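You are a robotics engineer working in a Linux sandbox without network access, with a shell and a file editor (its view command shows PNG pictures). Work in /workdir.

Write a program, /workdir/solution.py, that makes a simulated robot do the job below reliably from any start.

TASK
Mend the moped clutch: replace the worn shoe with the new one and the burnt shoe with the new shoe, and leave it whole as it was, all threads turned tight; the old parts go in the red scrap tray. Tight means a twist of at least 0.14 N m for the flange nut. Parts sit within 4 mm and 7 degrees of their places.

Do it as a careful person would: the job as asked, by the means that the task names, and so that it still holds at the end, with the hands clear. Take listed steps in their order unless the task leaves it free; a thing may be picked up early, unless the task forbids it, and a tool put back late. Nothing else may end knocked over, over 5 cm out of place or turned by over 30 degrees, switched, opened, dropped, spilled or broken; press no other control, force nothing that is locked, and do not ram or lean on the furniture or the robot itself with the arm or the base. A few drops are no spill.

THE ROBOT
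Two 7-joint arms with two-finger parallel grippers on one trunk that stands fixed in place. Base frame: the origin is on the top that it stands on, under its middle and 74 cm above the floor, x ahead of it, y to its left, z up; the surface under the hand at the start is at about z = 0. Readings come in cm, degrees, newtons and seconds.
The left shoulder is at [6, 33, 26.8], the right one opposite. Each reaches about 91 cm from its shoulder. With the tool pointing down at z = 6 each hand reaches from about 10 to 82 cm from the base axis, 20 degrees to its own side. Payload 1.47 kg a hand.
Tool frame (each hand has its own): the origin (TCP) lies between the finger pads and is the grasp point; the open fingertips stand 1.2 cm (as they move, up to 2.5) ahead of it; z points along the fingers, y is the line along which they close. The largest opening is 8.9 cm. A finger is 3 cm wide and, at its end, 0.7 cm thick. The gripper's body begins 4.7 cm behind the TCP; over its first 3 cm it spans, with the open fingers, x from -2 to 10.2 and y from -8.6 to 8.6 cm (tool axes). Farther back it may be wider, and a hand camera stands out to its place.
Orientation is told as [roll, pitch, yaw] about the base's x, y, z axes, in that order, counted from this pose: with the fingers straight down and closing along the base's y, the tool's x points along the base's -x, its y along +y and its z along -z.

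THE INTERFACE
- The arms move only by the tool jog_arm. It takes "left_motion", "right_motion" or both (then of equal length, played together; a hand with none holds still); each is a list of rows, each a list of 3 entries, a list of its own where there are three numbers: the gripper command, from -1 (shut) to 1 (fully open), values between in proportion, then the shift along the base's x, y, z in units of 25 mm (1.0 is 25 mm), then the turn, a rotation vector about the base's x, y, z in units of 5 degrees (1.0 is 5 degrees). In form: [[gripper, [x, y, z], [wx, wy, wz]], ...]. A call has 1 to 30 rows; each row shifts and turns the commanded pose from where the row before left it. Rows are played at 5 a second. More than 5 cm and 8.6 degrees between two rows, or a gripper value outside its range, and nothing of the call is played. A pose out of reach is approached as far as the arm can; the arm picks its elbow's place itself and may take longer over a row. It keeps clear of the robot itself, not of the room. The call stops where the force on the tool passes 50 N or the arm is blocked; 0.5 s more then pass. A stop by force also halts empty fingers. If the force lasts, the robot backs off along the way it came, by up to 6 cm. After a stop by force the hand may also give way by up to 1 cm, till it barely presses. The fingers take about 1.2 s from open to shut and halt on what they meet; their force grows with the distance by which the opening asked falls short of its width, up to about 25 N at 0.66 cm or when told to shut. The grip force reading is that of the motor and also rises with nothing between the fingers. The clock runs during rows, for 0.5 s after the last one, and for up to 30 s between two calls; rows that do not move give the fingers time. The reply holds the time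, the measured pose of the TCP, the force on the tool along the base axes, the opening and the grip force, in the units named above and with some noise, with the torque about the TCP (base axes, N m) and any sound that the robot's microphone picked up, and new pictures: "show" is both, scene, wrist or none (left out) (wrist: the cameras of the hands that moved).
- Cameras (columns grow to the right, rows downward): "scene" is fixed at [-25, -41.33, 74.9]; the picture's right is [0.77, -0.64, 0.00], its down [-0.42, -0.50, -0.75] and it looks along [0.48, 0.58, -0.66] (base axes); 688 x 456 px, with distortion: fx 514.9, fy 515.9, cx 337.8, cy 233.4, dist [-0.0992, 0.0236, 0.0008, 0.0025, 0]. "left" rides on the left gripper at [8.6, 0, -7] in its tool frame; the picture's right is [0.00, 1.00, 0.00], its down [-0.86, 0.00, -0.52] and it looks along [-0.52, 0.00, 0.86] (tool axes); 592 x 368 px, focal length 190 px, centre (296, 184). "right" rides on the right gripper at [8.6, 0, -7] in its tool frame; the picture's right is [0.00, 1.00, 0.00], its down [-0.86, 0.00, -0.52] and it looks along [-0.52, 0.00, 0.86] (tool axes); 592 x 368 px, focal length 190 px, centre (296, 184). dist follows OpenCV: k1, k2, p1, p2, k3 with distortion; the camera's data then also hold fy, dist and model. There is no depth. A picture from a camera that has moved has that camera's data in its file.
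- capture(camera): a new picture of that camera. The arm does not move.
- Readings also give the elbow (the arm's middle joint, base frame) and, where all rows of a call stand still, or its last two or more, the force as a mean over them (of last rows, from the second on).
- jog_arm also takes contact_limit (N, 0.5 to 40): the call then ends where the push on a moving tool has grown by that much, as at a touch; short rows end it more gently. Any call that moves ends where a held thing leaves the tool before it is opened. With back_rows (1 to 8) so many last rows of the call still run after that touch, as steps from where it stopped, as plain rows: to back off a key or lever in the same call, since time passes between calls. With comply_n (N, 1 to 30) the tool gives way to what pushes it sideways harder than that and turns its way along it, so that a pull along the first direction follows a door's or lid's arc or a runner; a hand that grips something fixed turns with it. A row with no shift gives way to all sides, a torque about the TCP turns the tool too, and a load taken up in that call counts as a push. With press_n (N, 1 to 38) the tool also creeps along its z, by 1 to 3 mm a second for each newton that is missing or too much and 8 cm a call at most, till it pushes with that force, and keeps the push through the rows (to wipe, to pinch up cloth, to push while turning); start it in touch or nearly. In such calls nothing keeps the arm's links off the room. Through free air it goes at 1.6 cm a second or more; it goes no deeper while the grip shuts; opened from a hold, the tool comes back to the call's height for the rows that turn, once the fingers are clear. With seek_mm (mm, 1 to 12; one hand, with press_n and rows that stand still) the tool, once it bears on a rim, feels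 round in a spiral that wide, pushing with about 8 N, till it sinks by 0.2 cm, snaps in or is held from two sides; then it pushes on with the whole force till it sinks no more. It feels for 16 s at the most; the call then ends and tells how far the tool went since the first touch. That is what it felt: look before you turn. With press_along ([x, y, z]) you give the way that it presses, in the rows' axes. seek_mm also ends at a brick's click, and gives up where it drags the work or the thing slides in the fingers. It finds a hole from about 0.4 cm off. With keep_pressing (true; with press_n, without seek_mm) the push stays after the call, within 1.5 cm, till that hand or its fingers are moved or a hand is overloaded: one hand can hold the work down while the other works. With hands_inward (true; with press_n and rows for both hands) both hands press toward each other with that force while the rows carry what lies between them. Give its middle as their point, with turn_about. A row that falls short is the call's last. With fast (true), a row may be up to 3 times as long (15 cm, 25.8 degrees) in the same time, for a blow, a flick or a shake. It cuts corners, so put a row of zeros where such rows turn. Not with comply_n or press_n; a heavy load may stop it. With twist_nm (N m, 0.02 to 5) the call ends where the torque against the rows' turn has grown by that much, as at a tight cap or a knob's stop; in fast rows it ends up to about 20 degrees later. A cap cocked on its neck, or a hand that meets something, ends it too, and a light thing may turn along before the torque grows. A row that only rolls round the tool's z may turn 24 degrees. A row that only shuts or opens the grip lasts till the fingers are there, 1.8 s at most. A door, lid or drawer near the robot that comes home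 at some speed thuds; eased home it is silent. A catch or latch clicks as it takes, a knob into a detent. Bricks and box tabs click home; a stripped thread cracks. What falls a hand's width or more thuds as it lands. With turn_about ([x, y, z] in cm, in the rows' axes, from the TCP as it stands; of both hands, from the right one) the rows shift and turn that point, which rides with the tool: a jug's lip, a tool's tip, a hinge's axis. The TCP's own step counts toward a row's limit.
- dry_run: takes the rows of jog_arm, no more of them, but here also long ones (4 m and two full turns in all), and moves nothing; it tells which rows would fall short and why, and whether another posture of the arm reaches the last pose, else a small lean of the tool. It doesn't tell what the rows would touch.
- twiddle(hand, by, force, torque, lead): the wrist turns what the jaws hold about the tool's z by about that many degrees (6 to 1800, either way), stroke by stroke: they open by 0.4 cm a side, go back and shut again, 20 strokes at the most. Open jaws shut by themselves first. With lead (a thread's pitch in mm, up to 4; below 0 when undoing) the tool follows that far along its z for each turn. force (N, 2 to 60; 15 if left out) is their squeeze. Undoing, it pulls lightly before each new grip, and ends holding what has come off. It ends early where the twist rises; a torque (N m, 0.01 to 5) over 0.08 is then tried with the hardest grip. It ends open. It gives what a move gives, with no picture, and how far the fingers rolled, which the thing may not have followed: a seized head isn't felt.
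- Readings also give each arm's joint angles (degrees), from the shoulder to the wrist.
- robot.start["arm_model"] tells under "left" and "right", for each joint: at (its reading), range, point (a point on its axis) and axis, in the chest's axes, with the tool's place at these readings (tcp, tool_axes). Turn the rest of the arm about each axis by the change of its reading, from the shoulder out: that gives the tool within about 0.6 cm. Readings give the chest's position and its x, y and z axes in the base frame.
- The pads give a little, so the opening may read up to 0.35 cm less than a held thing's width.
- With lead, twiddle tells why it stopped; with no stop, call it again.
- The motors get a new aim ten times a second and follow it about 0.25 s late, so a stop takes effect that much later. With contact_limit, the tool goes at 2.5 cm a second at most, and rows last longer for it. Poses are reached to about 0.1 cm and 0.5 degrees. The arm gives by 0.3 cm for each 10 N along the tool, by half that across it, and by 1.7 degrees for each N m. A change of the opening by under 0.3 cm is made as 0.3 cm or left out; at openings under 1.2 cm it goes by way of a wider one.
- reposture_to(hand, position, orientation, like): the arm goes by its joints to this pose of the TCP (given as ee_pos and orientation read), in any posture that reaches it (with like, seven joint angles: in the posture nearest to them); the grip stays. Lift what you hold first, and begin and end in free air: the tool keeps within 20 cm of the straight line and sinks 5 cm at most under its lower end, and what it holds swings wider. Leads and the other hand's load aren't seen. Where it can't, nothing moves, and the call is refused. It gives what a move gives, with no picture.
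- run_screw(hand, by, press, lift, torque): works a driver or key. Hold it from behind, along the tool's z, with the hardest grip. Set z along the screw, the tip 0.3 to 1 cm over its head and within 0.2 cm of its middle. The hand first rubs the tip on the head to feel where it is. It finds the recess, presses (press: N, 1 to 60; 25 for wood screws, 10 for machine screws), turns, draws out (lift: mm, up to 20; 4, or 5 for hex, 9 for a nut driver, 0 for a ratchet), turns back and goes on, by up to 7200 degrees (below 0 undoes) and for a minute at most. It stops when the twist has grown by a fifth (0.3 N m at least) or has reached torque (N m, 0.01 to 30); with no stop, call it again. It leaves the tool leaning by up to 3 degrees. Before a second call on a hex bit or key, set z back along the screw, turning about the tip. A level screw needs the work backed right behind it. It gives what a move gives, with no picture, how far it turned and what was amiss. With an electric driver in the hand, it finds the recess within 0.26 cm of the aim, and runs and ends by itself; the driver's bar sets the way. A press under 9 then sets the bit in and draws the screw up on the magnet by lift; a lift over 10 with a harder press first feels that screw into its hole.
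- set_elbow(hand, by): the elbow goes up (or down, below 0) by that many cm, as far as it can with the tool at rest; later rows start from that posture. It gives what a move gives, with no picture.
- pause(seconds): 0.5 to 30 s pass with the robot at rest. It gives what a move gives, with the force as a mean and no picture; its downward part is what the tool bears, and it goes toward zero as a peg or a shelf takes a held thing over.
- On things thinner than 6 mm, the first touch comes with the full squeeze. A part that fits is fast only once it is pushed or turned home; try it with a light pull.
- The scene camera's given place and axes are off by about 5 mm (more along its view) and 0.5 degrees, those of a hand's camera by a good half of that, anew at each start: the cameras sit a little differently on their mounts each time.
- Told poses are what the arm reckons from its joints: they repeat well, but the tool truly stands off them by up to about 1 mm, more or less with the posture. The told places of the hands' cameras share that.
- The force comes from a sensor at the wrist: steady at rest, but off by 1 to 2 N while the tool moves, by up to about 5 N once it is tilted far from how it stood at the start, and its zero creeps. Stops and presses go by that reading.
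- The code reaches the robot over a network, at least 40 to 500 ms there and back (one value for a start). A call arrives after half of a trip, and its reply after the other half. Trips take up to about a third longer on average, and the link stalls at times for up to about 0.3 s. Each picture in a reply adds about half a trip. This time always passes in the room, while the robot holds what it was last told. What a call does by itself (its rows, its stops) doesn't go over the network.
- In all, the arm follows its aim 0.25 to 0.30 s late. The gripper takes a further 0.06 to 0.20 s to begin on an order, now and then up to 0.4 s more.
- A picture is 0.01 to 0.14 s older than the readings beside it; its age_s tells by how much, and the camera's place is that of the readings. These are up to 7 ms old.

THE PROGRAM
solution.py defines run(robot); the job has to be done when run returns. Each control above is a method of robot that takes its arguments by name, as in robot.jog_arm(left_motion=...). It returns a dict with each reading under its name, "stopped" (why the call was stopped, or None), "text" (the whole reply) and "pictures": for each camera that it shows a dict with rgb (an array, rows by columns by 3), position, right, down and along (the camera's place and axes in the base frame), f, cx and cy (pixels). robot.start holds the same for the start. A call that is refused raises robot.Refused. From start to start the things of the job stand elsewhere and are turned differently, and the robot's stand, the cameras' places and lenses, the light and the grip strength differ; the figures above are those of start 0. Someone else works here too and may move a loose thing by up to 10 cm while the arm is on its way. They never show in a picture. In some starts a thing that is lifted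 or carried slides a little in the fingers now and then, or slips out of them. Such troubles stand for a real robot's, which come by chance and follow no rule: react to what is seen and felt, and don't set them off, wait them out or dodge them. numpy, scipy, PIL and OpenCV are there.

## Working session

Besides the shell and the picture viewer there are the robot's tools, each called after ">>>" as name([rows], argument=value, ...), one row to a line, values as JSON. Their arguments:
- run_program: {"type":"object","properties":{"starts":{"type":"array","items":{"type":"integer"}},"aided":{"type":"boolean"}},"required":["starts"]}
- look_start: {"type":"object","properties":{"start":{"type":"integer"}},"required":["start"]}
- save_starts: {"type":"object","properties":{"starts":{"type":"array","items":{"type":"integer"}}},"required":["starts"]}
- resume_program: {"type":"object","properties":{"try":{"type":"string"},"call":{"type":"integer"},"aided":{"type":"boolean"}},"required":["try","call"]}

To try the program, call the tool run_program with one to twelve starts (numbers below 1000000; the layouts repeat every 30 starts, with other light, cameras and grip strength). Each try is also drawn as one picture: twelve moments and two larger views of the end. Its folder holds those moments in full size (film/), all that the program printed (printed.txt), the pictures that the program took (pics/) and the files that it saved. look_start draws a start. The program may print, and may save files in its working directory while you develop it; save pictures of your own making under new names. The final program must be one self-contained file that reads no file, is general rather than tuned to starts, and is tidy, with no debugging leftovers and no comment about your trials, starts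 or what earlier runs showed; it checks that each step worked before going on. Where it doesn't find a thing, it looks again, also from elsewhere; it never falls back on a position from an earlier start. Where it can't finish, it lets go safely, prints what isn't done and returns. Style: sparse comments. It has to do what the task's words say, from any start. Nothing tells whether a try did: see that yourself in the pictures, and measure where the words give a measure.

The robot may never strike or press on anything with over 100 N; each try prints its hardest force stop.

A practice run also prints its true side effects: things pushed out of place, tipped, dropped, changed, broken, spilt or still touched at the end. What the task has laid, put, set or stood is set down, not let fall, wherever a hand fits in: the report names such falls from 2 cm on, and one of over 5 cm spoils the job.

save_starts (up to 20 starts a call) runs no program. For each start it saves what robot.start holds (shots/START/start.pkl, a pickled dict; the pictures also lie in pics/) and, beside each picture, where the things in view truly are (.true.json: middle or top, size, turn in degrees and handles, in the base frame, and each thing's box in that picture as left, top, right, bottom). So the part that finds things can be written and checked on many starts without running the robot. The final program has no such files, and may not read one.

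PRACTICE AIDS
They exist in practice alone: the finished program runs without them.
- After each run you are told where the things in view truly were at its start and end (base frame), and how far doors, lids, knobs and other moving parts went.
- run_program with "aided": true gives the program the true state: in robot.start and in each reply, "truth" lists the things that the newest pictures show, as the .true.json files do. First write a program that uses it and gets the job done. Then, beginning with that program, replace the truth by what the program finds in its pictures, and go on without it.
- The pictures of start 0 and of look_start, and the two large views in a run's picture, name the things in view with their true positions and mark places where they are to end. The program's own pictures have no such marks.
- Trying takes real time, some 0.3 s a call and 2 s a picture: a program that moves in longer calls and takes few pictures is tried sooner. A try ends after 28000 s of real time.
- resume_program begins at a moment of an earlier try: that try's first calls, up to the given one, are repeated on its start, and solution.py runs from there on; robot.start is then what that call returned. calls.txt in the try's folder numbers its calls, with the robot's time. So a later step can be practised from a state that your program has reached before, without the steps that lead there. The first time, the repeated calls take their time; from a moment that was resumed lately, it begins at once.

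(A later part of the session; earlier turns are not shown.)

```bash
old=s[s.index("    def scrap("):s.index("            place = self.carry(shoe")]
s=s.replace(old,'''    def scrap(self, shoe):
        """Lays the held shoe in the tray, as far back as it goes."""
        grip, opening = inv(shoe.offset), self.held_by.opening
        rest = righted(shoe.shape, grip, opening, 30 if tilt_of(grip @ DOWN) < 30 else 0)
        rest = pose(*-apply(rest, shoe.shape.points).mean(0)[:2]) @ rest
        points = np.vstack([shoe.shape.points, apply(grip, hand_points(opening))])
        for _ in range(5):
            self.floor.update(self.solids(but=[self.arm]))
            ranked = []
            for x, y, yaw in itertools.product(np.arange(-6, 6.1, .5), (-2, -1, 0, 1, 2), range(0, 360, 15)):
                T = self.tray.pose @ pose(x, y, .4, yaw) @ rest
                room = self.floor.room(apply(T, points))
                if room > 0:
                    ranked.append((6 / min(room, 1) - apply(T, shoe.shape.points)[:, 0].min(), T))
''')
s=s.replace("            self.sight_load(view)\n","            if self.held_by in SHOE.grips:\n                self.sight_load(view)\n")
open(p,'w').write(s)

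p='/workdir/src/dev.py'; s=open(p).read()
s=s.replace("None if p.grip is None else [i for i, g in enumerate(p.shape.grips) if g is p.grip][0]","None if p.grip is None else p.shape.grips.index(p.grip)").replace("'floor', 'views')","'floor', 'views', 'held_by')")
s=s.replace('''            reply = getattr(self.r, name)(**k)
''','''            job = JOB[0]
            if name == 'jog_arm' and SLIP and job.load and job.arm.holds and 'contact_limit' not in k and len(k['left_motion']) > 7 and SLIPS.get(id(job.load), 0) < SLIP[0] and RNG.random() < SLIP[1]:
                n = RNG.integers(1, min(len(k['left_motion']), SLIP[2])); SLIPS[id(job.load)] = SLIPS.get(id(job.load), 0) + 1
                rows = k['left_motion'][:n + 3]
                for row in rows[n:]: row[0] = min(1., 2 * (job.arm.width + .8) / OPEN - 1)
                self.r.jog_arm(left_motion=rows); k = dict(left_motion=[[-1, [0, 0, 0], [0, 0, 0]]] * 2); CALLS[0] += 1
                note('INJECT', job.load.name, int(n))
            reply = getattr(self.r, name)(**k)
''').replace("JOB = [None]","JOB = [None]\nSLIP, SLIPS, RNG = None, {}, np.random.default_rng()")
s=s.replace("open('c%03d.pkl' % CALLS[0], 'wb'))","open('c%03d.pkl' % CALLS[0], 'wb'))\n                TRUTH['t'] = reply.get('truth')")
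s=s.replace("JOB = [None]\n",'''_examine = Worker.examine
def examine(self, part, views, reach):
    for v in views: v.light32 = None
    pickle.dump(dict(views=[(v.rgb.astype(np.uint8), v.camera, v.focal, v.centre, v.fingers) for v in views], reach=reach, k=self.parts.index(part), hills=self.floor.hills.astype(np.float16), truth=TRUTH.get('t'),
                     parts=[(p.name, type(p.shape).__name__, p.pose) for p in self.parts]), open('e%03d.pkl' % CALLS[0], 'wb'))
    ok = _examine(self, part, views, reach)
    mid = apply(part.pose, (part.shape.points.min(0) + part.shape.points.max(0)) / 2)
    true = [t for t in TRUTH.get('t') or [] if part.name in t['name'] and 'centre' in t]
    true = min(true, key=lambda t: norm(mid - t['centre'])) if true else None
    note('   found', part.name, ok, mid, 'yaw %.0f tilt %.0f' % (yaw_of(part.pose), tilt_of(part.pose)), 'TRUE', true and (true['centre'], true['yaw'], true.get('tilt')))
    return ok
Worker.examine = examine
JOB = [None]
''').replace("    for v in views: v.light32 = None\n","")
open(p,'w').write(s)
E
./mk3.sh 99
cat > t7.py <<'E'
exec(open('/workdir/lib.py').read())
from truth import start
import base64,zlib
exec(open('/workdir/src/dev.py').read().replace("open('log.txt', 'w')","sys.stdout"))
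class R:
    start=start(27)
    def pause(self,**k): return self.start
job,_=restore(R(),open('runs/028_start27/state08.txt').read().split('\n')[1])
arm=job.arm; shoe=job.old[1]; shoe.offset=shoe.seat@swung(45); shoe.grip=SHOE.grips[1]
T=raised(shoe.pose@shoe.grip.pose,2.7); arm.aim=T
arm.reply=dict(arm.reply); arm.reply.update({'left_ee_pos':T[:3,3],'left_orientation':angles_of(T),'left_width':3,'left_joint angles':[0,0,0,0,0,0,arm.roll(T)]}); arm.opening=0
shoe.holder,shoe.offset=arm,inv(shoe.grip.pose); job.held_by=shoe.grip
job.floor.update(job.solids(but=[arm]))
t=time.time(); r=Route(arm,job.floor,shoe,tool(12,-17,6.6,100)); p=next(r.paths()); print(time.time()-t,len(p))
print(' '.join('(%.0f %.0f %.1f y%.0f)'%(*T[:3,3],yaw_of(T)) for T in p))
print(max(norm(difference(A,B)[0]) for A,B in zip([arm.aim]+p,p)),max(norm(difference(A,B)[1]) for A,B in zip([arm.aim]+p,p)))
for sh,T in ((SHOE,spin([90,0,0])),(SHOE,spin([-90,0,0])),(SHOE,spin([162,0,0])),(NUT,spin([90,0,0])),(NUT,spin([180,0,0])),(SPRING,spin([97,0,0])),(BELL,spin([25,0,0])),(BELL,spin([90,0,0])),(BELL,spin([165,0,0]))):
    T=pose(30,20,-apply(T,sh.points)[:,2].min())@T; part=Part('x',sh,T); t=time.time(); gs=list(job.odd_grips(part))
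    gs=[g for g in gs if apply(T@g.pose,hand_points(g.opening))[:,2].min()>0]
    if gs:
        g=min(gs,key=lambda g:g.cost); rest=righted(sh,g.pose,g.opening,75)
        print(type(sh).__name__,round(tilt_of(T)),len(gs),'%.1fs cost %.0f w%.1f'%(time.time()-t,g.cost,g.width),fmt(T@g.pose),'rest tilt %.0f tool %.0f'%(tilt_of(rest),tilt_of(rest@g.pose@DOWN)))
    else: print(type(sh).__name__,round(tilt_of(T)),'none')
E
python t7.py
```

```text
0.28388428688049316 24
(10 7 10.1 y-152) (10 7 11.3 y-152) (10 7 12.5 y-152) (10 7 13.7 y-152) (10 6 14.2 y-152) (11 4 14.5 y-152) (11 1 14.5 y-152) (11 -1 14.5 y-152) (12 -3 13.2 y-152) (12 -4 11.2 y-153) (12 -5 9.3 y-159) (12 -7 7.2 y-166) (12 -8 6.5 y-174) (11 -9 7.2 y178) (11 -10 7.2 y170) (11 -11 6.5 y162) (11 -12 6.5 y154) (12 -14 6.5 y147) (12 -15 6.5 y139) (12 -16 6.5 y131) (12 -17 6.5 y123) (12 -17 6.3 y115) (12 -17 6.1 y107) (12 -17 6.6 y100)
2.449160010877366 7.837312034807551
Shoe 90 90 0.1s cost -4 w1.8 (30.32 19.10 6.19 y-180.0 t0.0,0.0) rest tilt 20 tool 70
Shoe 90 178 0.1s cost -1 w2.4 (33.70 20.90 6.54 y-90.0 t0.0,0.0) rest tilt 15 tool 75
Shoe 162 30 0.0s cost 34 w2.8 (27.79 17.31 3.44 y-36.4 t-20.6,-3.4) rest tilt 101 tool 75
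Nut 90 20 0.1s cost -2 w2.0 (30.00 18.89 2.79 y90.0 t15.0,-0.0) rest tilt 5 tool 70
Nut 180 24 0.2s cost 39 w2.0 (30.00 20.00 2.82 y-105.0 t0.0,0.0) rest tilt 140 tool 40
Spring 97 2 0.2s cost 11 w6.1 (30.00 19.90 1.94 y90.0 t0.0,0.0) rest tilt 47 tool 50
Bell 25 210 0.1s cost 1 w3.1 (30.00 17.41 7.78 y-90.0 t28.0,0.0) rest tilt 0 tool 3
Bell 90 178 0.1s cost 1 w3.4 (32.40 18.30 11.04 y-180.0 t0.0,0.0) rest tilt 15 tool 75
Bell 165 none
```

```bash
cd /workdir && wc -l src/*.py && cat src/a_arm.py
```

```text
  287 src/a_arm.py
  403 src/b_vision.py
  139 src/c_bench.py
  397 src/d_worker.py
   98 src/dev.py
    8 src/dev0.py
  231 src/e_repair.py
 1563 total
"""Replaces both shoes of the moped clutch with the left arm, guided by its hand camera.

Lengths are in cm, angles in degrees, and poses are 4 x 4 matrices in the base frame.
"""
import itertools
from functools import cached_property, partial

import cv2
import numpy as np
from scipy.ndimage import gaussian_filter1d
from scipy.sparse import csgraph, csr_matrix
from scipy.spatial import ConvexHull
from scipy.spatial.transform import Rotation


class Mishap(Exception):
    """A step did not work out."""


class Dropped(Mishap):
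    """The held part has left the fingers."""


# ---------------------------------------------------------------- poses

DOWN = np.diag([-1., 1., -1., 1.])
EYE = np.eye(4)
inv = np.linalg.inv
norm = np.linalg.norm


def spin(vector):
    T = np.eye(4)
    T[:3, :3] = cv2.Rodrigues(np.radians(np.array(vector, float)))[0]
    return T


def pose(x=0., y=0., z=0., yaw=0.):
    T = spin([0, 0, yaw])
    T[:3, 3] = x, y, z
    return T


def tool(x, y, z, yaw, pitch=0.):
    return pose(x, y, z, yaw) @ spin([0, pitch, 0]) @ DOWN


def nudge(six):
    return pose(*six[:3]) @ spin(six[3:])


def raised(T, by):
    return pose(z=by) @ T


def at_height(T, z):
    return raised(T, z - T[2, 3])


def apply(T, points):
    return np.asarray(points, float) @ T[:3, :3].T + T[:3, 3]


def wrap(angle, period=360):
    return (angle + period / 2) % period - period / 2


def polar(radius, angle, z=0.):
    a = np.radians(angle)
    return np.stack(np.broadcast_arrays(radius * np.cos(a), radius * np.sin(a), z), -1)


def yaw_of(T):
    return np.degrees(np.arctan2(-T[0, 1], T[1, 1]))


def tilt_of(T):
    return np.degrees(np.arccos(np.clip(T[2, 2], -1, 1)))


def level(T):
    return pose(*T[:3, 3], yaw_of(T))


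def apart(A, B):
    return norm(A[:2, 3] - B[:2, 3])


def difference(A, B):
    """Shift and rotation vector from A to B along the base axes."""
    return B[:3, 3] - A[:3, 3], np.degrees(cv2.Rodrigues(B[:3, :3] @ A[:3, :3].T)[0].ravel())


def line(A, B, step=2.5, turn=8.):
    shift, rotation = difference(A, B)
    n = int(max(1, np.ceil(norm(shift) / step), np.ceil(norm(rotation) / turn)))
    return [pose(*(A[:3, 3] + shift * k / n)) @ spin(rotation * k / n) @ pose(*-A[:3, 3]) @ A
            for k in range(1, n + 1)]


def angles_of(T):
    R = T @ DOWN
    return np.degrees([np.arctan2(R[2, 1], R[2, 2]), -np.arcsin(R[2, 0]), np.arctan2(R[1, 0], R[0, 0])])


# ---------------------------------------------------------------- the arm

OPEN = 8.9
WRIST = pose(z=-25)


def fingertip(width):
    return np.interp(width, [0, 2, 4, 6, OPEN], [2.48, 2.52, 2.45, 2.11, 1.25])


def finger_points(width, side):
    tip = fingertip(width)
    profile = [(0, tip), (.7, tip), (1.4, tip - 1), (2.1, -2.3), (3.1, -3.3), (4.2, -4.6), (0, -4.6)]
    return np.array([(x, side * (width / 2 + y), z) for x in (-1.4, -.5, .5, 1.4) for y, z in profile])


def hand_points(width):
    """Points on the underside of the gripper, its camera and the wrist, in the tool frame."""
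    body = [(x, y, -4.7) for x in np.linspace(-2, 10.2, 9) for y in np.linspace(-3, 3, 5)]
    wrist = [polar(5.2, np.arange(0, 360, 20), z) for z in (-9, -14, -19, -24, -29)]
    return np.vstack([finger_points(width, 1), finger_points(width, -1), body, [(10.5, -3, -9), (10.5, 3, -9)], *wrist])


class Arm:
    def __init__(self, robot, hand):
        self.robot, self.hand, self.reply = robot, hand, robot.start
        model = self.reply['arm_model'][hand]
        self.shoulder = (np.array(model['point'][0]) @ self.reply['chest axes'] + self.reply['chest position'])[:2]
        self.sense = np.sign(model['axis'][0][2])
        self.aim, self.opening, self.holds = self.pose, self.width, False

    def reading(self, name):
        return np.array(self.reply[f'{self.hand}_{name}'], float)

    @property
    def pose(self):
        roll, pitch, yaw = self.reading('orientation')
        return pose(*self.reading('ee_pos'), yaw) @ spin([0, pitch, 0]) @ spin([roll, 0, 0]) @ DOWN

    @property
    def z(self):
        return self.reading('ee_pos')[2]

    @property
    def width(self):
        return float(self.reading('width'))

    # ---- postures

    def bearing(self, T):
        """Distance and direction from the shoulder."""
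        x, y = T[:2, 3] - self.shoulder
        return np.hypot(x, y), np.degrees(np.arctan2(y, x))

    def roll(self, T):
        """The last joint's angle at T with the elbow upright."""
        return wrap(yaw_of(T) - self.bearing(T @ WRIST)[1] - 180)

    def over(self, T, z, roll=0, nearest=0):
        """The tool pointing down at height z over T, but no nearer to the shoulder than nearest."""
        reach, bearing = self.bearing(T)
        return tool(*self.shoulder + polar(max(reach, nearest), bearing)[:2], z, bearing + 180 + roll)

    def strain(self, T):
        """Grows as the wrist nears the shoulder or the last joint its end."""
        return 1.2 * max(0, 22 - self.bearing(T @ WRIST)[0]) ** 2 + (self.roll(T) / 105) ** 6

    @property
    def swivel(self):
        return abs(self.reading('joint angles')[2])

    # ---- moves

    def call(self, name, **arguments):
        """Runs a control and returns why it stopped, or ''."""
        self.reply = getattr(self.robot, name)(**arguments)
        stopped = self.reply['stopped'] or ''
        shift, rotation = difference(self.aim, self.pose)
        if stopped or norm(shift) > .3 or norm(rotation) > 1.5:
            self.aim = self.pose
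        else:  # moving the aim part of the way to the reading works off a steady error without hunting
            self.aim = pose(*(self.aim[:3, 3] + .5 * shift)) @ spin(.4 * rotation) @ pose(*-self.aim[:3, 3]) @ self.aim
        if self.holds and (self.width < .25 or 'left the tool' in stopped):
            self.holds = False
            raise Dropped('a part slipped out of the fingers')
        return stopped

    def rows(self, path):
        command = float(np.clip(2 * self.opening / OPEN - 1, -1, 1))
        steps = [difference(A, B) for A, B in zip([self.aim] + path, path)]
        return {self.hand + '_motion': [[command, (shift / 2.5).tolist(), (turn / 5).tolist()] for shift, turn in steps]}

    def follow(self, path, **options):
        """Plays a list of poses; True if a touch ended it."""
        for k in range(0, len(path), 30):
            part = path[k:k + 30]
            rows, self.aim = self.rows(part), part[-1]
            stopped = self.call('jog_arm', **rows, **options)
            if stopped and 'contact_limit' in options:
                return True
            shift, rotation = difference(self.pose, part[-1])
            if stopped or (not options and (norm(shift) > 1 or norm(rotation) > 4)):
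                raise Mishap(f'the arm did not get to its place ({stopped})')
        return False

    def reaches(self, path):
        try:
            reply = self.robot.dry_run(**self.rows(path[::-1][::int(np.ceil(len(path) / 30))][::-1]))
        except self.robot.Refused:
            return False
        return 'fall short' not in reply['text']

    def go(self, goal, step=2.5):
        self.follow(line(self.aim, goal, step))

    def settle(self, goal, within=.04, limit=10):
        for _ in range(5):
            shift, rotation = difference(self.pose, goal)
            if norm(shift[:2]) < within and abs(shift[2]) < .15 and norm(rotation) < .5:
                break
            if self.follow(line(self.aim, goal, .5, 3), contact_limit=limit):
                break

    def lower(self, goal, limit=3., step=.25):
        """Goes to goal, slowly at the end; True if it touched something on the way."""
        path = line(self.aim, goal, step)
        slow = min(len(path) - 1, 3)
        if slow:
            path = path[:-slow] + line(path[-slow - 1], goal, .1)
        return self.follow(path, contact_limit=limit)

    def grip(self, opening):
        self.opening, self.holds = opening, False
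        self.follow([self.aim] * 2)
        return self.width

    def reposture(self, goal):
        """Goes to goal and brings the elbow upright, in stages so that the hand keeps its place."""
        for stages in range(int(self.swivel / 25) + 1, 0, -1):
            like = self.reading('joint angles')
            like[::2] += ([self.sense * self.bearing(goal @ WRIST)[1], 0, 0, self.roll(goal)] - like[::2]) / stages
            self.aim = goal
            try:
                self.call('reposture_to', hand=self.hand, position=goal[:3, 3].tolist(),
                          orientation=angles_of(goal).tolist(), like=like.tolist())
                note('   reposture', like.round(), self.reading('joint angles').round(), self.reply['stopped'])
            except self.robot.Refused as reason:
                self.aim = self.pose
                raise Mishap(f'the {self.hand} arm could not change its posture ({reason})')

    # ---- ways, given as reach, bearing, the tool's turn against the bearing, its lean and its height

    def unfold(self, T):
        reach, bearing = self.bearing(T)
        last_joint = wrap(self.roll(T) + self.reading('joint angles')[6] - self.roll(self.pose))
        turn = last_joint + 180 + wrap(yaw_of(T) - bearing - last_joint - 180)
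        return np.array([reach, bearing, turn, *difference(DOWN, inv(level(T)) @ T)[1], T[2, 3]])

    def fold(self, way):
        """The poses along a way."""
        T = np.tile(EYE, (len(way), 1, 1))
        yaws = Rotation.from_rotvec(np.outer(way[:, 1] + way[:, 2], [0, 0, 1]), degrees=True)
        T[:, :3, :3] = (yaws * Rotation.from_rotvec(way[:, 3:6], degrees=True)).as_matrix()
        T[:, :3, 3] = polar(way[:, 0], way[:, 1], way[:, 6]) + [*self.shoulder, 0]
        return T @ DOWN

    @staticmethod
    def spans(A, B):
        """Level distance and angle between stations of a way."""
        change = B - A
        return (np.hypot(change[..., 0], np.radians(change[..., 1]) * (A + B)[..., 0] / 2),
                abs(change[..., 1] + change[..., 2]) + norm(change[..., 3:6], axis=-1))

    def pace(self, way, step, turn=8.):
        """A way in even stages of at most that step (one, or one for each leg) and turn."""
        distance, angle = self.spans(way[:-1], way[1:])
        times = np.r_[0, np.maximum(np.hypot(distance, np.diff(way[:, 6])) / step, angle / turn).cumsum()]
        stages = np.linspace(0, times[-1], int(times[-1]) + 2)
        return np.transpose([np.interp(stages, times, column) for column in way.T])

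    def sweep(self, goal, step):
        return list(self.fold(self.pace(np.array([self.unfold(self.aim), self.unfold(goal)]), step))[1:])
```

```bash
cd /workdir && cat src/b_vision.py
```

```text
# ---------------------------------------------------------------- pictures

TINTS = {'yellow': (.5, .5, -1), 'orange': (1, -1, 0), 'blue': (-.8, -.2, 1), 'red': (1, -.5, -.5),
         'light': (.33, .33, .33), 'any': (0, 0, 0)}


def between(value, low, high, soft=.04):
    return np.clip(np.minimum(value - low, high - value) / (2 * soft) + .5, 0, 1)


class View:
    """A picture of the hand camera. mount is the error of the camera's told pose."""

    def __init__(self, picture, mount, hand, width):
        self.rgb = picture['rgb'].astype(np.float32)
        self.light = 255 * (self.rgb / 255) ** 1.6
        told = pose(*picture['position'])
        told[:3, :3] = np.transpose([picture['right'], picture['down'], picture['along']])
        self.camera = told @ mount
        self.focal = picture['f']
        self.centre = np.array([picture['cx'], picture['cy']]) - .5
        self.size = np.array(self.rgb.shape[1::-1])
        self.fingers = self.cover([apply(hand, finger_points(width, side)) for side in (1, -1)], 2)
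        self.fingers[int(.88 * self.size[1]):] = True
        self.colours = self.classify()

    def classify(self):
        red, green, blue = cv2.split(np.log(cv2.GaussianBlur(self.rgb, (0, 0), .6) + 4))
        r, b = red - green, blue - green
        greenish = (between(r, -.5, -.12) * between(b, -.4, .08) > .5) & ~self.fingers
        bright = green - np.median(green[greenish] if greenish.any() else green)
        if greenish.mean() > .05:  # the mat serves as a colour reference
            r, b = r - np.median(r[greenish]) - .25, b - np.median(b[greenish]) - .14
        colours = {'mat': between(r, -.5, -.13) * between(b, -.4, .04),
                   'yellow': between(r, -.1, .5) * between(b, -9, -.7),
                   'orange': between(r, .2, .85) * between(b, -9, -.15),
                   'red': between(r, .7, 9) * between(b, -.5, .4),
                   'blue': between(r, -9, -.15) * between(b, .2, 9),
                   'brass': between(r, -.05, .4) * between(b, -9, -.14),
                   'grey': between(r, -.13, .15) * between(b, -.2, .2)}
        colours['light'] = colours['grey'] * between(bright, .4, 9, .15)
        colours['plain'] = between(r, -.13, .7) * between(b, -.7, .2)
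        return {name: (image * ~self.fingers).astype(np.float32) for name, image in colours.items()}

    def project(self, points):
        local = (points - self.camera[:3, 3]) @ self.camera[:3, :3]
        return self.focal * local[..., :2] / np.maximum(local[..., 2:], .5) + self.centre

    def cover(self, solids, grow=1):
        """Mask of the pixels that convex point sets hide."""
        mask = np.zeros(self.rgb.shape[:2], np.uint8)
        for points in solids:
            cv2.fillConvexPoly(mask, cv2.convexHull(np.round(self.project(points)).astype(np.int32)), 1)
        return cv2.dilate(mask, np.ones((2 * grow + 1,) * 2, np.uint8)) > 0

    def sample(self, image, points):
        """An image's values at a two-dimensional array of points, 0 outside."""
        pixels = self.project(points).astype(np.float32)
        return cv2.remap(image, pixels[..., 0], pixels[..., 1], cv2.INTER_LINEAR)

    def match(self, edges, T, hidden, reach):
        """For each visible model point: the point, the picture's edge near it, its normal, and if there is one."""
        eye = apply(inv(T), self.camera[:3, 3])
        local, tangent, outward = edges[:, :3], edges[:, 3:6], edges[:, 6:9]
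        pixels = self.project(apply(T, local))
        facing = ((eye - local) * outward).sum(1) / norm(eye - local, axis=1)
        seen = ((pixels > 3) & (pixels < self.size - 4)).all(1) & ((edges[:, 12] == 0) | (facing * edges[:, 12] > .03))
        column, row = np.round(pixels[seen]).astype(int).T
        seen[seen] = ~hidden[row, column]
        local, pixels, tint = local[seen], pixels[seen], edges[seen, 9:12]
        if not seen.any():
            return local, pixels, pixels, seen[seen]
        along = self.project(apply(T, local + .01 * tangent[seen])) - pixels
        normal = along[:, ::-1] * [1, -1] / norm(along, axis=1)[:, None]
        normal *= np.sign(((self.project(apply(T, local + .01 * outward[seen])) - pixels) * normal).sum(1))[:, None]
        offsets = np.arange(-reach - 1, reach + 1.1, .5)
        grid = (pixels[:, None] + normal[:, None] * offsets[:, None]).astype(np.float32)
        profile = cv2.remap(self.light, grid[..., 0], grid[..., 1], cv2.INTER_CUBIC, borderMode=cv2.BORDER_REPLICATE)
        fall = profile[:, :-2] - profile[:, 2:]
        fall = np.where(tint.any(1)[:, None], (fall * tint[:, None]).sum(2), norm(fall, axis=2) / 1.7)
        before, peak, after = fall[:, :-2], fall[:, 1:-1], fall[:, 2:]
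        strong = (peak >= before) & (peak >= after) & (peak > .8 + .03 * profile[:, 2:-2].mean(2))
        merit = np.where(strong, peak, 0) * np.exp(-.5 * (offsets[2:-2] / reach) ** 2)
        best = np.arange(len(local)), merit.argmax(1)
        curve = np.minimum(before[best] - 2 * peak[best] + after[best], -1e-6)
        offset = offsets[2:-2][best[1]] + .25 * np.clip((before[best] - after[best]) / curve, -2, 2)
        return local, pixels + normal * offset[:, None], normal, merit[best] > 0


class Fit:
    """Fits the edges of a rigid group, given as (shape, offset) members, to pictures.

    spread is the leeway of the pose along and about its own axes; solids hide the edges that lie below their tops.
    """

    def __init__(self, members, views, start, spread, solids=(), reaches=(6, 4, 2.5, 1.5), mount_spread=(0,) * 6):
        spread = np.r_[spread, mount_spread, .25]
        free = np.flatnonzero(spread)
        state = np.zeros(13)
        pairs = [(view, shape, offset,
                  view.fingers | view.cover([s for s in solids if s[:, 2].max() > (start @ offset)[2, 3] + shape.top]))
                 for view in views for shape, offset in members]

        def placed(x):
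            """Each member's pose as the camera would see it without the mount error x."""
            T, undo = start @ nudge(x[:6]), inv(nudge(x[6:12]))
            return [view.camera @ undo @ inv(view.camera) @ T @ offset for view, _, offset, _ in pairs]

        def residuals(x):
            return np.concatenate([((pair[0].project(apply(T, local)) - edge) * normal).sum(1) + x[12]
                                   for pair, T, (local, edge, normal, _) in zip(pairs, placed(x), matches)])

        for reach in reaches:
            matches = [view.match(shape.edges(apply(inv(T), view.camera[:3, 3])), T, hidden, reach)
                       for (view, shape, _, hidden), T in zip(pairs, placed(state))]
            found = np.concatenate([match[3] for match in matches])
            for _ in range(3):
                error = residuals(state)
                J = np.transpose([(residuals(state + 1e-3 * np.eye(13)[k]) - error) / 1e-3 for k in free])
                weight = found / (1 + (error / (.3 * reach)) ** 2) ** 2 / (.25 * reach) ** 2
                normal_matrix = J.T @ (J * weight[:, None]) + np.diag(spread[free] ** -2)
                state[free] -= np.linalg.solve(normal_matrix, J.T @ (weight * error) + state[free] / spread[free] ** 2)
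        self.pose, self.mount = start @ nudge(state[:6]), nudge(state[6:12])
        self.count = int((found & (abs(residuals(state)) < .8)).sum())
        self.share = self.count / max(len(found), 1)
        self.good = self.share > members[0][0].share and self.count >= members[0][0].count


def spot(shape, view, area, height=0., cell=.3):
    """Poses within area (x0, x1, y0, y1) at which the picture has a shape's colours, as (score, pose), best first."""
    half = int(max(abs(points[:, :2]).max() for points, _, _ in shape.colours) / cell * 1.42) + 1
    xs, ys = (np.arange(low - half * cell, high + (half + 1) * cell, cell) for low, high in (area[:2], area[2:]))
    grid = np.stack(np.meshgrid(xs, ys, [height], indexing='ij'), -1)[:, :, 0]
    layers = [view.sample(view.colours[colour], grid + [0, 0, points[0, 2]]) for points, colour, _ in shape.colours]
    yaws = np.arange(0, shape.period, shape.yaw_step)
    scores = np.zeros((len(yaws), len(xs), len(ys)), np.float32)
    for score, yaw in zip(scores, yaws):
        for layer, (points, _, weight) in zip(layers, shape.colours):
            kernel = np.zeros((2 * half + 1,) * 2, np.float32)
            cells = np.round(apply(pose(yaw=yaw), points)[:, :2] / cell).astype(int) + half
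            np.add.at(kernel, tuple(cells.T), weight / len(points))
            score += cv2.filter2D(layer, -1, kernel, borderType=cv2.BORDER_CONSTANT)
    scores, grid = scores[:, half:-half, half:-half], grid[half:-half, half:-half]
    best, found = scores.max(0), []
    while len(found) < 4 and best.max() > shape.score:
        i, j = np.unravel_index(best.argmax(), best.shape)
        found.append((float(best[i, j]), pose(*grid[i, j], yaws[scores[:, i, j].argmax()])))
        best[norm(grid - grid[i, j], axis=2) < shape.spacing] = 0
    return found


def match_outline(shape, views, evidence, near, reach, floor):
    """The pose, in any orientation, at which a shape covers most evidence, and how well (1 at best)."""
    rng = np.random.default_rng(0)
    middle = shape.skin[0].mean(0)
    skin, normals = (shape.skin[0] - middle).astype(np.float32), shape.skin[1].astype(np.float32)
    size = norm(skin, axis=1).mean()

    def scores(turns, places, images, n):
        R = turns.as_matrix().astype(np.float32).transpose(0, 2, 1)
        points, outward, total = skin[:n] @ R + places[:, None].astype(np.float32), normals[:n] @ R, 0
        for view, image in zip(views, images):
            sight = view.camera[:3, 3] - places
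            facing = (outward @ (sight / norm(sight, axis=1)[:, None])[..., None].astype(np.float32))[..., 0]
            total += 4 * (np.maximum(facing, 0) * view.sample(image, points)).mean(1) / len(views)
        sunk = np.clip(floor.under(points, 0) - points[..., 2], 0, .6).mean(1)
        return total - sunk - .5 * np.maximum(-points[..., 2].min(1), 0)

    step = max(.4, reach / 70)
    xs, ys = (np.arange(-reach, reach + step, step) + centre for centre in apply(near, middle)[:2])
    grid = np.stack(np.meshgrid(xs, ys, np.arange(.5, 13, .5), indexing='ij'), -1).reshape(len(xs), -1, 3)
    hull = np.mean([view.sample(cv2.GaussianBlur(image, (0, 0), 2 * size), grid) for view, image in zip(views, evidence)], 0)
    weight = np.exp(12 * (hull - .02 * grid[..., 2]).ravel().astype(float))
    places = grid.reshape(-1, 3)[rng.choice(weight.size, 6000, p=weight / weight.sum())]
    places += rng.normal(0, .25 * size, places.shape)
    turns = Rotation.from_quat(rng.normal(size=(len(places), 4)) * np.where(rng.random((len(places), 1)) < .2, [.1, .1, 1, 1], 1))
    for stage in range(8):
        scale, n = .75 ** stage, int(80 * 1.42 ** stage)
        images = [cv2.GaussianBlur(image, (0, 0), .6 + size * scale) for image in evidence]
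        best = scores(turns, places, images, n)
        keep = np.argsort(-best)[:len(best) // 2]
        turns, places, best = turns[keep], places[keep], best[keep]
        for _ in range(6 + 7 * stage):
            stride = scale * rng.random((len(best), 1))
            new_turns = Rotation.from_rotvec(rng.normal(0, .35, places.shape) * stride) * turns
            new_places = places + rng.normal(0, .2 * size, places.shape) * stride
            score = scores(new_turns, new_places, images, n)
            better = score > best
            turns = Rotation.from_quat(np.where(better[:, None], new_turns.as_quat(), turns.as_quat()))
            places, best = np.where(better[:, None], new_places, places), np.maximum(score, best)
    k = best.argmax()
    return pose(*places[k]) @ spin(turns[k].as_rotvec(degrees=True)) @ pose(*-middle), float(best[k])


# ---------------------------------------------------------------- shapes

def edge(points, tangent, outward, tint, facing=0):
    """Edge points; the tint falls in the outward direction. facing 1 or -1: only seen from outside or inside."""
    n = len(points)
    return np.c_[points, np.broadcast_to(tangent, (n, 3)), np.broadcast_to(outward, (n, 3)),
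                 np.tile([*TINTS[tint], facing], (n, 1))]


def arc(radius, first, last, z, n, tint, sign=1, facing=0, centre=(0, 0, 0)):
    angles = first + (last - first) * (np.arange(n) + .5) / n
    return edge(polar(radius, angles, z) + centre, polar(1, angles + 90), polar(sign, angles), tint, facing * sign)


def outline(corners, z, n, tint, sign=1, facing=0, closed=True):
    corners = np.c_[np.array(corners)[:, :2], np.full(len(corners), z)]
    sides = list(zip(corners, np.roll(corners, -1, 0)))[:None if closed else -1]
    return np.vstack([edge(a + np.outer((np.arange(n) + 1) / (n + 1), b - a), (b - a) / norm(b - a),
                           sign * np.cross(b - a, [0, 0, 1]) / norm(b - a), tint, facing * sign) for a, b in sides])


def oblong(x, y, z=0.):
    return np.array([(x, -y, z), (x, y, z), (-x, y, z), (-x, -y, z)], float)


def ring(radius, z=0., n=24, centre=(0, 0, 0)):
    return polar(radius, np.arange(n) * 360 / n, z) + centre


def border(corners, n=8):
    return np.vstack([np.linspace(a, b, n, endpoint=False) for a, b in zip(corners, np.roll(corners, -1, 0))])


def prism(corners, bottom, top):
    return np.vstack([corners * [1, 1, 0] + [0, 0, z] for z in (bottom, top)])


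def sector(inner, outer, first, last):
    return polar(np.array([[inner], [outer]]), np.linspace(first, last, 4)).reshape(-1, 3)


class Grip:
    """A pose of the tool in a part's frame, the width that it meets, and how far the fingers open for it."""

    def __init__(self, T, width, opening, cost=0.):
        self.pose, self.width, self.opening, self.cost = T, width, opening, cost


class Shape:
    """A kind of thing: its edges, its colours as (points, colour, weight), and the convex solids that it is made of.

    A loose one has grips for when it lies upright, and pinches (point, closing axis, width) for when it does not.
    It comes clear of its seat at rise, goes in with a force of push, and is home within that distance of the seat.
    """
    period, yaw_step, spacing, score = 360, 6, 5., .6
    share, count = .5, 30
    lines, covers, seated_grips, hue = None, [], None, 'plain'

    @property
    def top(self):
        """Solids that rise above this height can hide the edges."""
        return max(self.lines[:, 2].max() + .6, 1.3)

    @cached_property
    def skin(self):
        """Points spread over the surface, in random order, and their outward normals."""
        rng, hulls = np.random.default_rng(0), [ConvexHull(solid) for solid in self.solids]
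        faces = np.vstack([hull.points[hull.simplices] for hull in hulls])
        areas = norm(np.cross(faces[:, 1] - faces[:, 0], faces[:, 2] - faces[:, 0]), axis=1).cumsum()
        chosen = rng.permutation(np.searchsorted(areas, np.linspace(0, areas[-1], 1500, endpoint=False)))
        points = (faces[chosen] * rng.dirichlet((1, 1, 1), len(chosen))[..., None]).sum(1)
        normals = np.vstack([hull.equations[:, :3] for hull in hulls])[chosen]
        beyond = np.c_[points + .03 * normals, np.ones(len(points))]
        outside = np.all([(beyond @ hull.equations.T).max(1) > 0 for hull in hulls], 0)
        return points[outside], normals[outside]

    @cached_property
    def points(self):
        return np.vstack(self.solids + [self.skin[0][:60]])

    def edges(self, eye):
        return self.lines


class Plate(Shape):
    period = 180
    bolts = oblong(4.1, 5.9)
    lines = np.vstack([outline(oblong(5.18, 7.), .77, 30, 'yellow', facing=-1),
                       outline(oblong(5.18, 7.), 0, 30, 'yellow', facing=1)]
                      + [outline(ring(.56, n=6, centre=bolt), z, 3, 'yellow', -1, facing)
                         for bolt in bolts for z, facing in ((1.22, -1), (.77, 1))])
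    colours = [(border(oblong(4.7, 6.6, .8))[abs(border(oblong(4.7, 6.6))[:, 1]) > 4], 'yellow', .7),
               (border(oblong(6.6, 8.2)), 'mat', .5), (ring(3., .8), 'mat', -.5)]
    solids = [prism(oblong(5.2, 7), 0, .8), prism(ring(4.75), 2.8, 3.5), prism(ring(.85), 3.5, 6.6),
              prism(ring(.6), 6.6, 9.9)] + [prism(ring(.56, n=6, centre=bolt), 0, 1.25) for bolt in bolts]
    covers = [prism(ring(5.7), 3.5, 7)]
    score, share = .55, .65


class Tray(Shape):
    period, spacing = 180, 10.
    lines = outline(oblong(9.4, 7.4), 2.5, 26, 'red', facing=-1)
    colours = [(np.vstack([border(oblong(9.2, 7.2, 2.)), border(oblong(8.4, 6.4, 2.))]), 'red', .6),
               (border(oblong(11., 9., 2.)), 'mat', .4), (border(oblong(10.3, 8.3, 2.)), 'red', -.4)]
    solids = [prism(oblong(9.6, 7.6), 0, .4)] + [prism(oblong(*half) + side * np.array(middle), 0, 2.5)
                                                 for half, middle in (((.3, 7.6), (9.3, 0, 0)), ((9.6, .3), (0, 7.3, 0)))
                                                 for side in (1, -1)]
    share = .7


PIVOT = np.array([3.7, 0, 0])
POSTS = polar(3.7, np.array([37.5, 132.5]))


def shoe_edges(tint):
    return np.vstack([arc(2.51, 3, 150, 1.83, 40, tint, -1), arc(4.89, 2, 21, 1.83, 6, tint),
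                      arc(1.18, 180, 360, 1.83, 20, tint, centre=PIVOT),
                      arc(.39, 0, 360, 1.83, 14, tint, -1, centre=PIVOT),
                      outline(polar(np.array([4.5, 2.5]), 152.6), 1.83, 10, tint, closed=False)])


def shoe_solids(radius):
    corners = [sector(2.5, radius, a, a + 32) for a in (24, 56, 88, 120)]
    corners += [sector(2.5, 4.88, 0, 24), ring(1.18, n=10, centre=PIVOT)]
    return [prism(c, 0, 1.85) for c in corners] + [prism(ring(.25, n=6, centre=post), 1.8, 2.8) for post in POSTS]


class Shoe(Shape):
    lines = np.vstack([shoe_edges('light'), arc(4.46, 27, 146, 1.81, 40, 'light'), arc(5.17, 27, 146, 1.8, 40, 'orange'),
                       outline(polar(np.array([4.5, 5.2]), 23.6), 1.8, 3, 'orange', closed=False),
                       outline(polar(np.array([5.2, 4.5]), 148.7), 1.8, 3, 'orange', closed=False)])
    face = polar(np.array([[3.], [3.9]]), np.arange(-10, 150, 8), 1.8).reshape(-1, 3)
    around = np.vstack([polar(6., np.arange(0, 160, 12), 1.8), polar(1.6, np.arange(30, 150, 20), 1.8),
                        polar(3.7, np.array([-32, 166]), 1.8)])
    colours = [(polar(4.83, np.arange(28, 146, 5), 1.8), 'orange', .4), (face, 'light', .35),
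               (around, 'light', -.25), (around, 'mat', .25)]
    solids = shoe_solids(5.18)
    share, play = .7, (.3, .15, .3, 1, 3, 3)
    rise, push, home, seated_grips = 2.2, 4.5, .35, 3
    grips = [Grip(tool(*polar(3.7, angle, .75 + .024 * abs(lean)), angle + side) @ spin([0, lean, 0]) @ pose(z=-2),
                  3., 4.1, .8 * abs(lean) + .06 * abs(angle - 85))
             for lean in (0, 10, -10, 18, -18, 26, -26) for side in (90, -90)
             for angle in (85, 73, 97, 61, 109, 49, 121, 37, 133)]
    pinches = ([(polar(3.7, angle, .9), polar(1, angle), 2.75) for angle in range(20, 150, 15)]
               + [(PIVOT + [0, 0, .9], polar(1, angle), 2.4) for angle in (-20, 0, 20)]
               + [(polar(3.7, angle, .9), (0, 0, 1), 1.8) for angle in (0, 70, 85, 100)])


class OldShoe(Shoe):
    lines = np.vstack([shoe_edges('any'), arc(4.92, 27, 146, 1.8, 40, 'any')])
    colours = [(Shoe.face, 'grey', .65), (Shoe.around, 'grey', -.35), (Shoe.around, 'mat', .35)]
    solids = shoe_solids(4.95)
    share = .6


class Spring(Shape):
    period, spacing, count, hue = 180, 2.5, 20, 'blue'
    eyes = np.array([(2.5, 0, 0), (-2.5, 0, 0)])
    lines = np.vstack([np.vstack([arc(.54, first, first + 280, .16, 14, 'blue', centre=eye),
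                                  arc(.31, 0, 360, .16, 12, 'blue', -1, centre=eye)])
                       for eye, first in zip(eyes, (-140, 40))])
    colours = [(np.array([(x, y, .55) for x in np.linspace(-1.2, 1.2, 9) for y in (-.25, 0, .25)]), 'blue', .6),
               (np.vstack([ring(.42, .15, 8, eye) for eye in eyes]), 'blue', .4),
               (border(oblong(3.6, 1.1, .5)), 'blue', -.8)]
    solids = ([prism(ring(.5, n=10), -1.45, 1.45)[:, ::-1] + [0, 0, .54]]
              + [prism(ring(.54, n=10, centre=eye), 0, .18) for eye in eyes])
    play = (.2, .1, .1, 1, 2, 1.5)
    rise, push, home = 1.4, 2.5, .45
    grips = [Grip(pose(yaw=yaw) @ tool(1.9, 0, 2.72, 0), 1.04, 1.9) for yaw in (0, 180)]
    pinches = ([((x, 0, .54), polar(1, angle)[::-1], 1.04) for x in (0, 1.9, -1.9) for angle in range(0, 180, 20)]
               + [((0, 0, .1), (1, 0, 0), 6.1)])

    def edges(self, eye):
        side = np.cross([1, 0, 0], eye - [0, 0, .56])
        side /= norm(side)
        axis = np.linspace([-1.1, 0, .56], [1.1, 0, .56], 10)
        return np.vstack([self.lines] + [edge(axis + .48 * s, [1, 0, 0], s, 'blue') for s in (side, -side)])


class Nut(Shape):
    period, yaw_step, spacing, count, score, hue = 60, 15, 2.5, 14, .5, 'brass'
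    lines = np.vstack([outline(ring(.99, n=6), 1.28, 4, 'yellow', facing=-1),
                       arc(.48, 0, 360, 1.28, 16, 'yellow', -1), arc(1.08, 0, 360, .1, 30, 'yellow', facing=1)])
    colours = [(ring(.72, 1.28, 12), 'brass', .65), (ring(2.1, .6), 'mat', .35), (ring(2.1, .6), 'brass', -.6)]
    solids = [prism(ring(1.08, n=12), 0, .25), prism(ring(.99, n=6), .25, 1.3)]
    play = (.15, .1, .1, .3, 1, 1)
    rise, push, home = 1.05, 3., .22
    grips = [Grip(tool(0, 0, 2.8, yaw), 1.68, 3.2) for yaw in range(0, 360, 60)]
    pinches = [((0, 0, .65), polar(1, angle), 2.) for angle in range(0, 180, 15)]


class Bell(Shape):
    period, spacing, count = 60, 8., 50
    holes = polar(3.6, np.arange(30, 360, 60))
    lines = np.vstack([arc(5.57, 0, 360, 3.36, 120, 'any', facing=-1), arc(5.65, 0, 360, 0, 80, 'any', facing=1)]
                      + [arc(.81, 0, 360, 3.38, 16, 'light', -1, centre=hole) for hole in holes])
    colours = [(np.vstack([ring(5., 3.4), polar(3.6, np.arange(0, 360, 60), 3.4)]), 'light', .7),
               (holes + [0, 0, 3.4], 'light', -.3), (ring(6.8, 3.4), 'mat', .3), (ring(6.4, 3.4), 'light', -.4)]
    solids = [prism(ring(5.65), 0, 3.4), prism(ring(1.56, n=12), 3.4, 5.)]
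    play = (.2, .15, .3, 1, 2, 3)
    rise, push, home = 6.8, 7., .3
    grips = [Grip(tool(0, 0, 6.05, yaw), 3.1, 4.6) for yaw in range(0, 360, 30)]
    pinches = ([((0, 0, 4.7), polar(1, angle), 3.1) for angle in range(0, 180, 15)]
               + [(polar(4.8, angle, 1.7), (0, 0, 1), 3.4) for angle in range(0, 360, 30)])


PLATE, TRAY, SHOE, OLD_SHOE, SPRING, NUT, BELL = Plate(), Tray(), Shoe(), OldShoe(), Spring(), Nut(), Bell()
```

```bash
cd /workdir && cat src/c_bench.py
```

```text
# ---------------------------------------------------------------- the bench

class Part:
    """A thing and where it is: on the bench, or riding on a holder (the clutch, the tray or the arm)."""

    def __init__(self, name, shape, offset, holder=None):
        self.name, self.shape, self.offset, self.holder = name, shape, offset, holder
        self.seat, self.grip = offset, None

    @property
    def pose(self):
        return self.holder.pose @ self.offset if self.holder else self.offset

    @property
    def solids(self):
        T = self.pose
        return [apply(T, solid) for solid in self.shape.solids]

    @property
    def upright(self):
        """Whether it lies the right way up on the bare mat."""
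        return not self.holder and self.offset[2, 3] < .2 and tilt_of(self.offset) < 3

    def place(self, T, holder=None):
        self.offset, self.holder = inv(holder.pose) @ T if holder else T, holder


ROBOT = [prism(ring(5.6), 0, 5), prism(oblong(10, 2.8) - [3, 0, 0], 0, 10.5), prism(ring(3, centre=(-2, -2, 0)), 0, 40),
         *[prism(ring(radius, centre=(6, y, 0)), 0, top) for y in (33, -33) for radius, top in ((6.6, 2), (5, 40))]]


class Floor:
    """Heights over the bench. What is neither bare mat nor a known solid counts as a steep hill."""
    cell, corner, cells = .5, np.array([-25., -60., 0]), (220, 270)
    margins = [0, .5, 1, 1.5, 2, 3, 4]

    def __init__(self, views, solids):
        grid = np.dstack([*np.indices(self.cells) * self.cell, np.zeros(self.cells)]) + self.corner
        bare = np.max([view.sample(view.colours['mat'], grid) for view in views], 0) > .5
        known = cv2.dilate(self.stamped(np.zeros(self.cells, np.float32), solids), self.disc(2)) > 0
        unknown = cv2.morphologyEx((~bare & ~known).astype(np.uint8), cv2.MORPH_OPEN, self.disc(1))
        self.hills = 3 * self.cell * cv2.distanceTransform(unknown, cv2.DIST_L2, 5)
        self.update(solids)

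    def disc(self, radius):
        return cv2.getStructuringElement(cv2.MORPH_ELLIPSE, (2 * round(radius / self.cell) + 1,) * 2)

    def index(self, points):
        cells = np.round((points[..., :2] - self.corner[:2]) / self.cell).astype(np.int32)
        return np.clip(cells, 0, np.array(self.cells, np.int32) - 1)

    def stamped(self, heights, solids):
        for solid in solids + ROBOT:
            layer = np.zeros_like(heights)
            cv2.fillConvexPoly(layer, cv2.convexHull(self.index(solid)[:, ::-1].copy()), float(solid[:, 2].max()))
            heights = np.maximum(heights, layer)
        return heights

    def update(self, solids):
        heights = self.stamped(self.hills, solids)
        self.layers = np.array([cv2.dilate(heights, self.disc(margin)) for margin in self.margins])

    def under(self, points, margin):
        """The greatest height near each point; margin counts through the margins."""
        cells = self.index(points)
        return self.layers[margin, cells[..., 0], cells[..., 1]]

    def room(self, points):
        """How far points stay sideways from anything higher, up to 4 cm; -1 if they meet something."""
        clear = (self.under(points, slice(None)) < points[:, 2] + .1).all(1)
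        return self.margins[clear.sum() - 1] if clear[0] else -1

    def lift(self, poses, points, from_end, lowest):
        """How far each pose has to rise for its points to pass over everything, more closely near a way's ends."""
        moved = points @ poses[:, :3, :3].transpose(0, 2, 1) + poses[:, None, :3, 3]
        care = np.minimum(from_end, 3)[:, None]
        ground = self.under(moved, care.astype(int)) + .4 + .27 * care
        return (np.maximum(ground, np.minimum(lowest, 4 * from_end[:, None])) - moved[..., 2]).max(1)


class Route:
    """Ways from where the arm is to a goal. With a load they keep low and over bare mat, where a fall does no harm."""

    def __init__(self, arm, floor, load, goal):
        self.arm, self.floor, self.load = arm, floor, load
        self.ends = np.array([arm.unfold(arm.aim), arm.unfold(goal)])
        points = [hand_points(arm.width), finger_points(arm.opening or 1, 1), finger_points(arm.opening or 1, -1)]
        self.points = np.vstack(points + ([apply(load.offset, load.shape.points)] if load else []))

    def from_end(self, way):
        return np.min([distance + angle / 8 for distance, angle in (Arm.spans(way, end) for end in self.ends)], 0)

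    def heights(self, way):
        """The least height of the tool at each station."""
        return way[:, 6] + self.floor.lift(self.arm.fold(way), self.points, self.from_end(way), 3.3 if self.load else 5.5)

    def detour(self):
        """The best way through a lattice of reaches, bearings and stages of the wrist's turn."""
        stages = np.linspace(*self.ends, 2 + int(norm(np.diff(self.ends[:, 2:6], axis=0)) / 15))
        reaches = np.union1d(self.ends[:, 0], np.arange(20, 70, 2))
        bearings = np.union1d(self.ends[:, 1], np.arange(-120, 40, 3))
        lattice = np.tile(stages[:, None, None], (1, len(reaches), len(bearings), 1))
        lattice[..., 0], lattice[..., 1] = reaches[:, None], bearings
        shape, stations = lattice.shape[:3], lattice.reshape(-1, 7)
        heights = np.concatenate([self.heights(layer.reshape(-1, 7)) for layer in lattice])
        excess = heights - heights.min() if self.load else .15 * np.maximum(heights - self.ends[:, 6].max(), 0)
        toll = 1 + excess + .5 * np.maximum(23 - stations[:, 0], 0)
        numbers = np.pad(np.arange(len(stations)).reshape(shape), 1, constant_values=-1)
        onward = np.array([np.roll(numbers, move, (0, 1, 2))[1:-1, 1:-1, 1:-1].ravel()
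                           for move in itertools.product((0, -1), (-1, 0, 1), (-1, 0, 1)) if any(move)])
        here, there = np.nonzero(onward >= 0)[1], onward[onward >= 0]
        distance, angle = Arm.spans(stations[here], stations[there])
        cost = (np.hypot(distance, angle / 4) + .5 * abs(heights[here] - heights[there])) * (toll[here] + toll[there])
        first, last = (np.ravel_multi_index((stage, reaches.searchsorted(end[0]), bearings.searchsorted(end[1])), shape)
                       for stage, end in zip((0, shape[0] - 1), self.ends))
        _, before = csgraph.dijkstra(csr_matrix((cost + 1e-6, (here, there)), (len(stations),) * 2), indices=first,
                                     return_predecessors=True)
        chain = [last]
        while chain[0] != first:
            chain.insert(0, before[chain[0]])
        return stations[chain]

    def path(self, way):
        """Poses along a way, with its corners rounded, at heights that clear everything."""
        way = self.arm.pace(way, .6, 3)
        way[1:-1] = gaussian_filter1d(way, 1.2, 0, mode='nearest')[1:-1]
        heights = np.maximum(self.heights(way), 0 if self.load else np.linspace(*self.ends[:, 6], len(way)))
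        heights[[0, -1]] = self.ends[:, 6]
        rows = np.arange(len(way))
        way[:, 6] = (heights - .8 * np.maximum(abs(rows - rows[:, None]) - 1, 0)).max(1)
        way = np.vstack([self.ends[0], way, self.ends[1]])
        steps = np.minimum(1.2 + .5 * self.from_end(way[1:]), 2.5 if self.load else 4)
        return list(self.arm.fold(self.arm.pace(way, steps))[1:])

    def paths(self):
        yield self.path(self.detour())
        yield self.path(self.ends)
```

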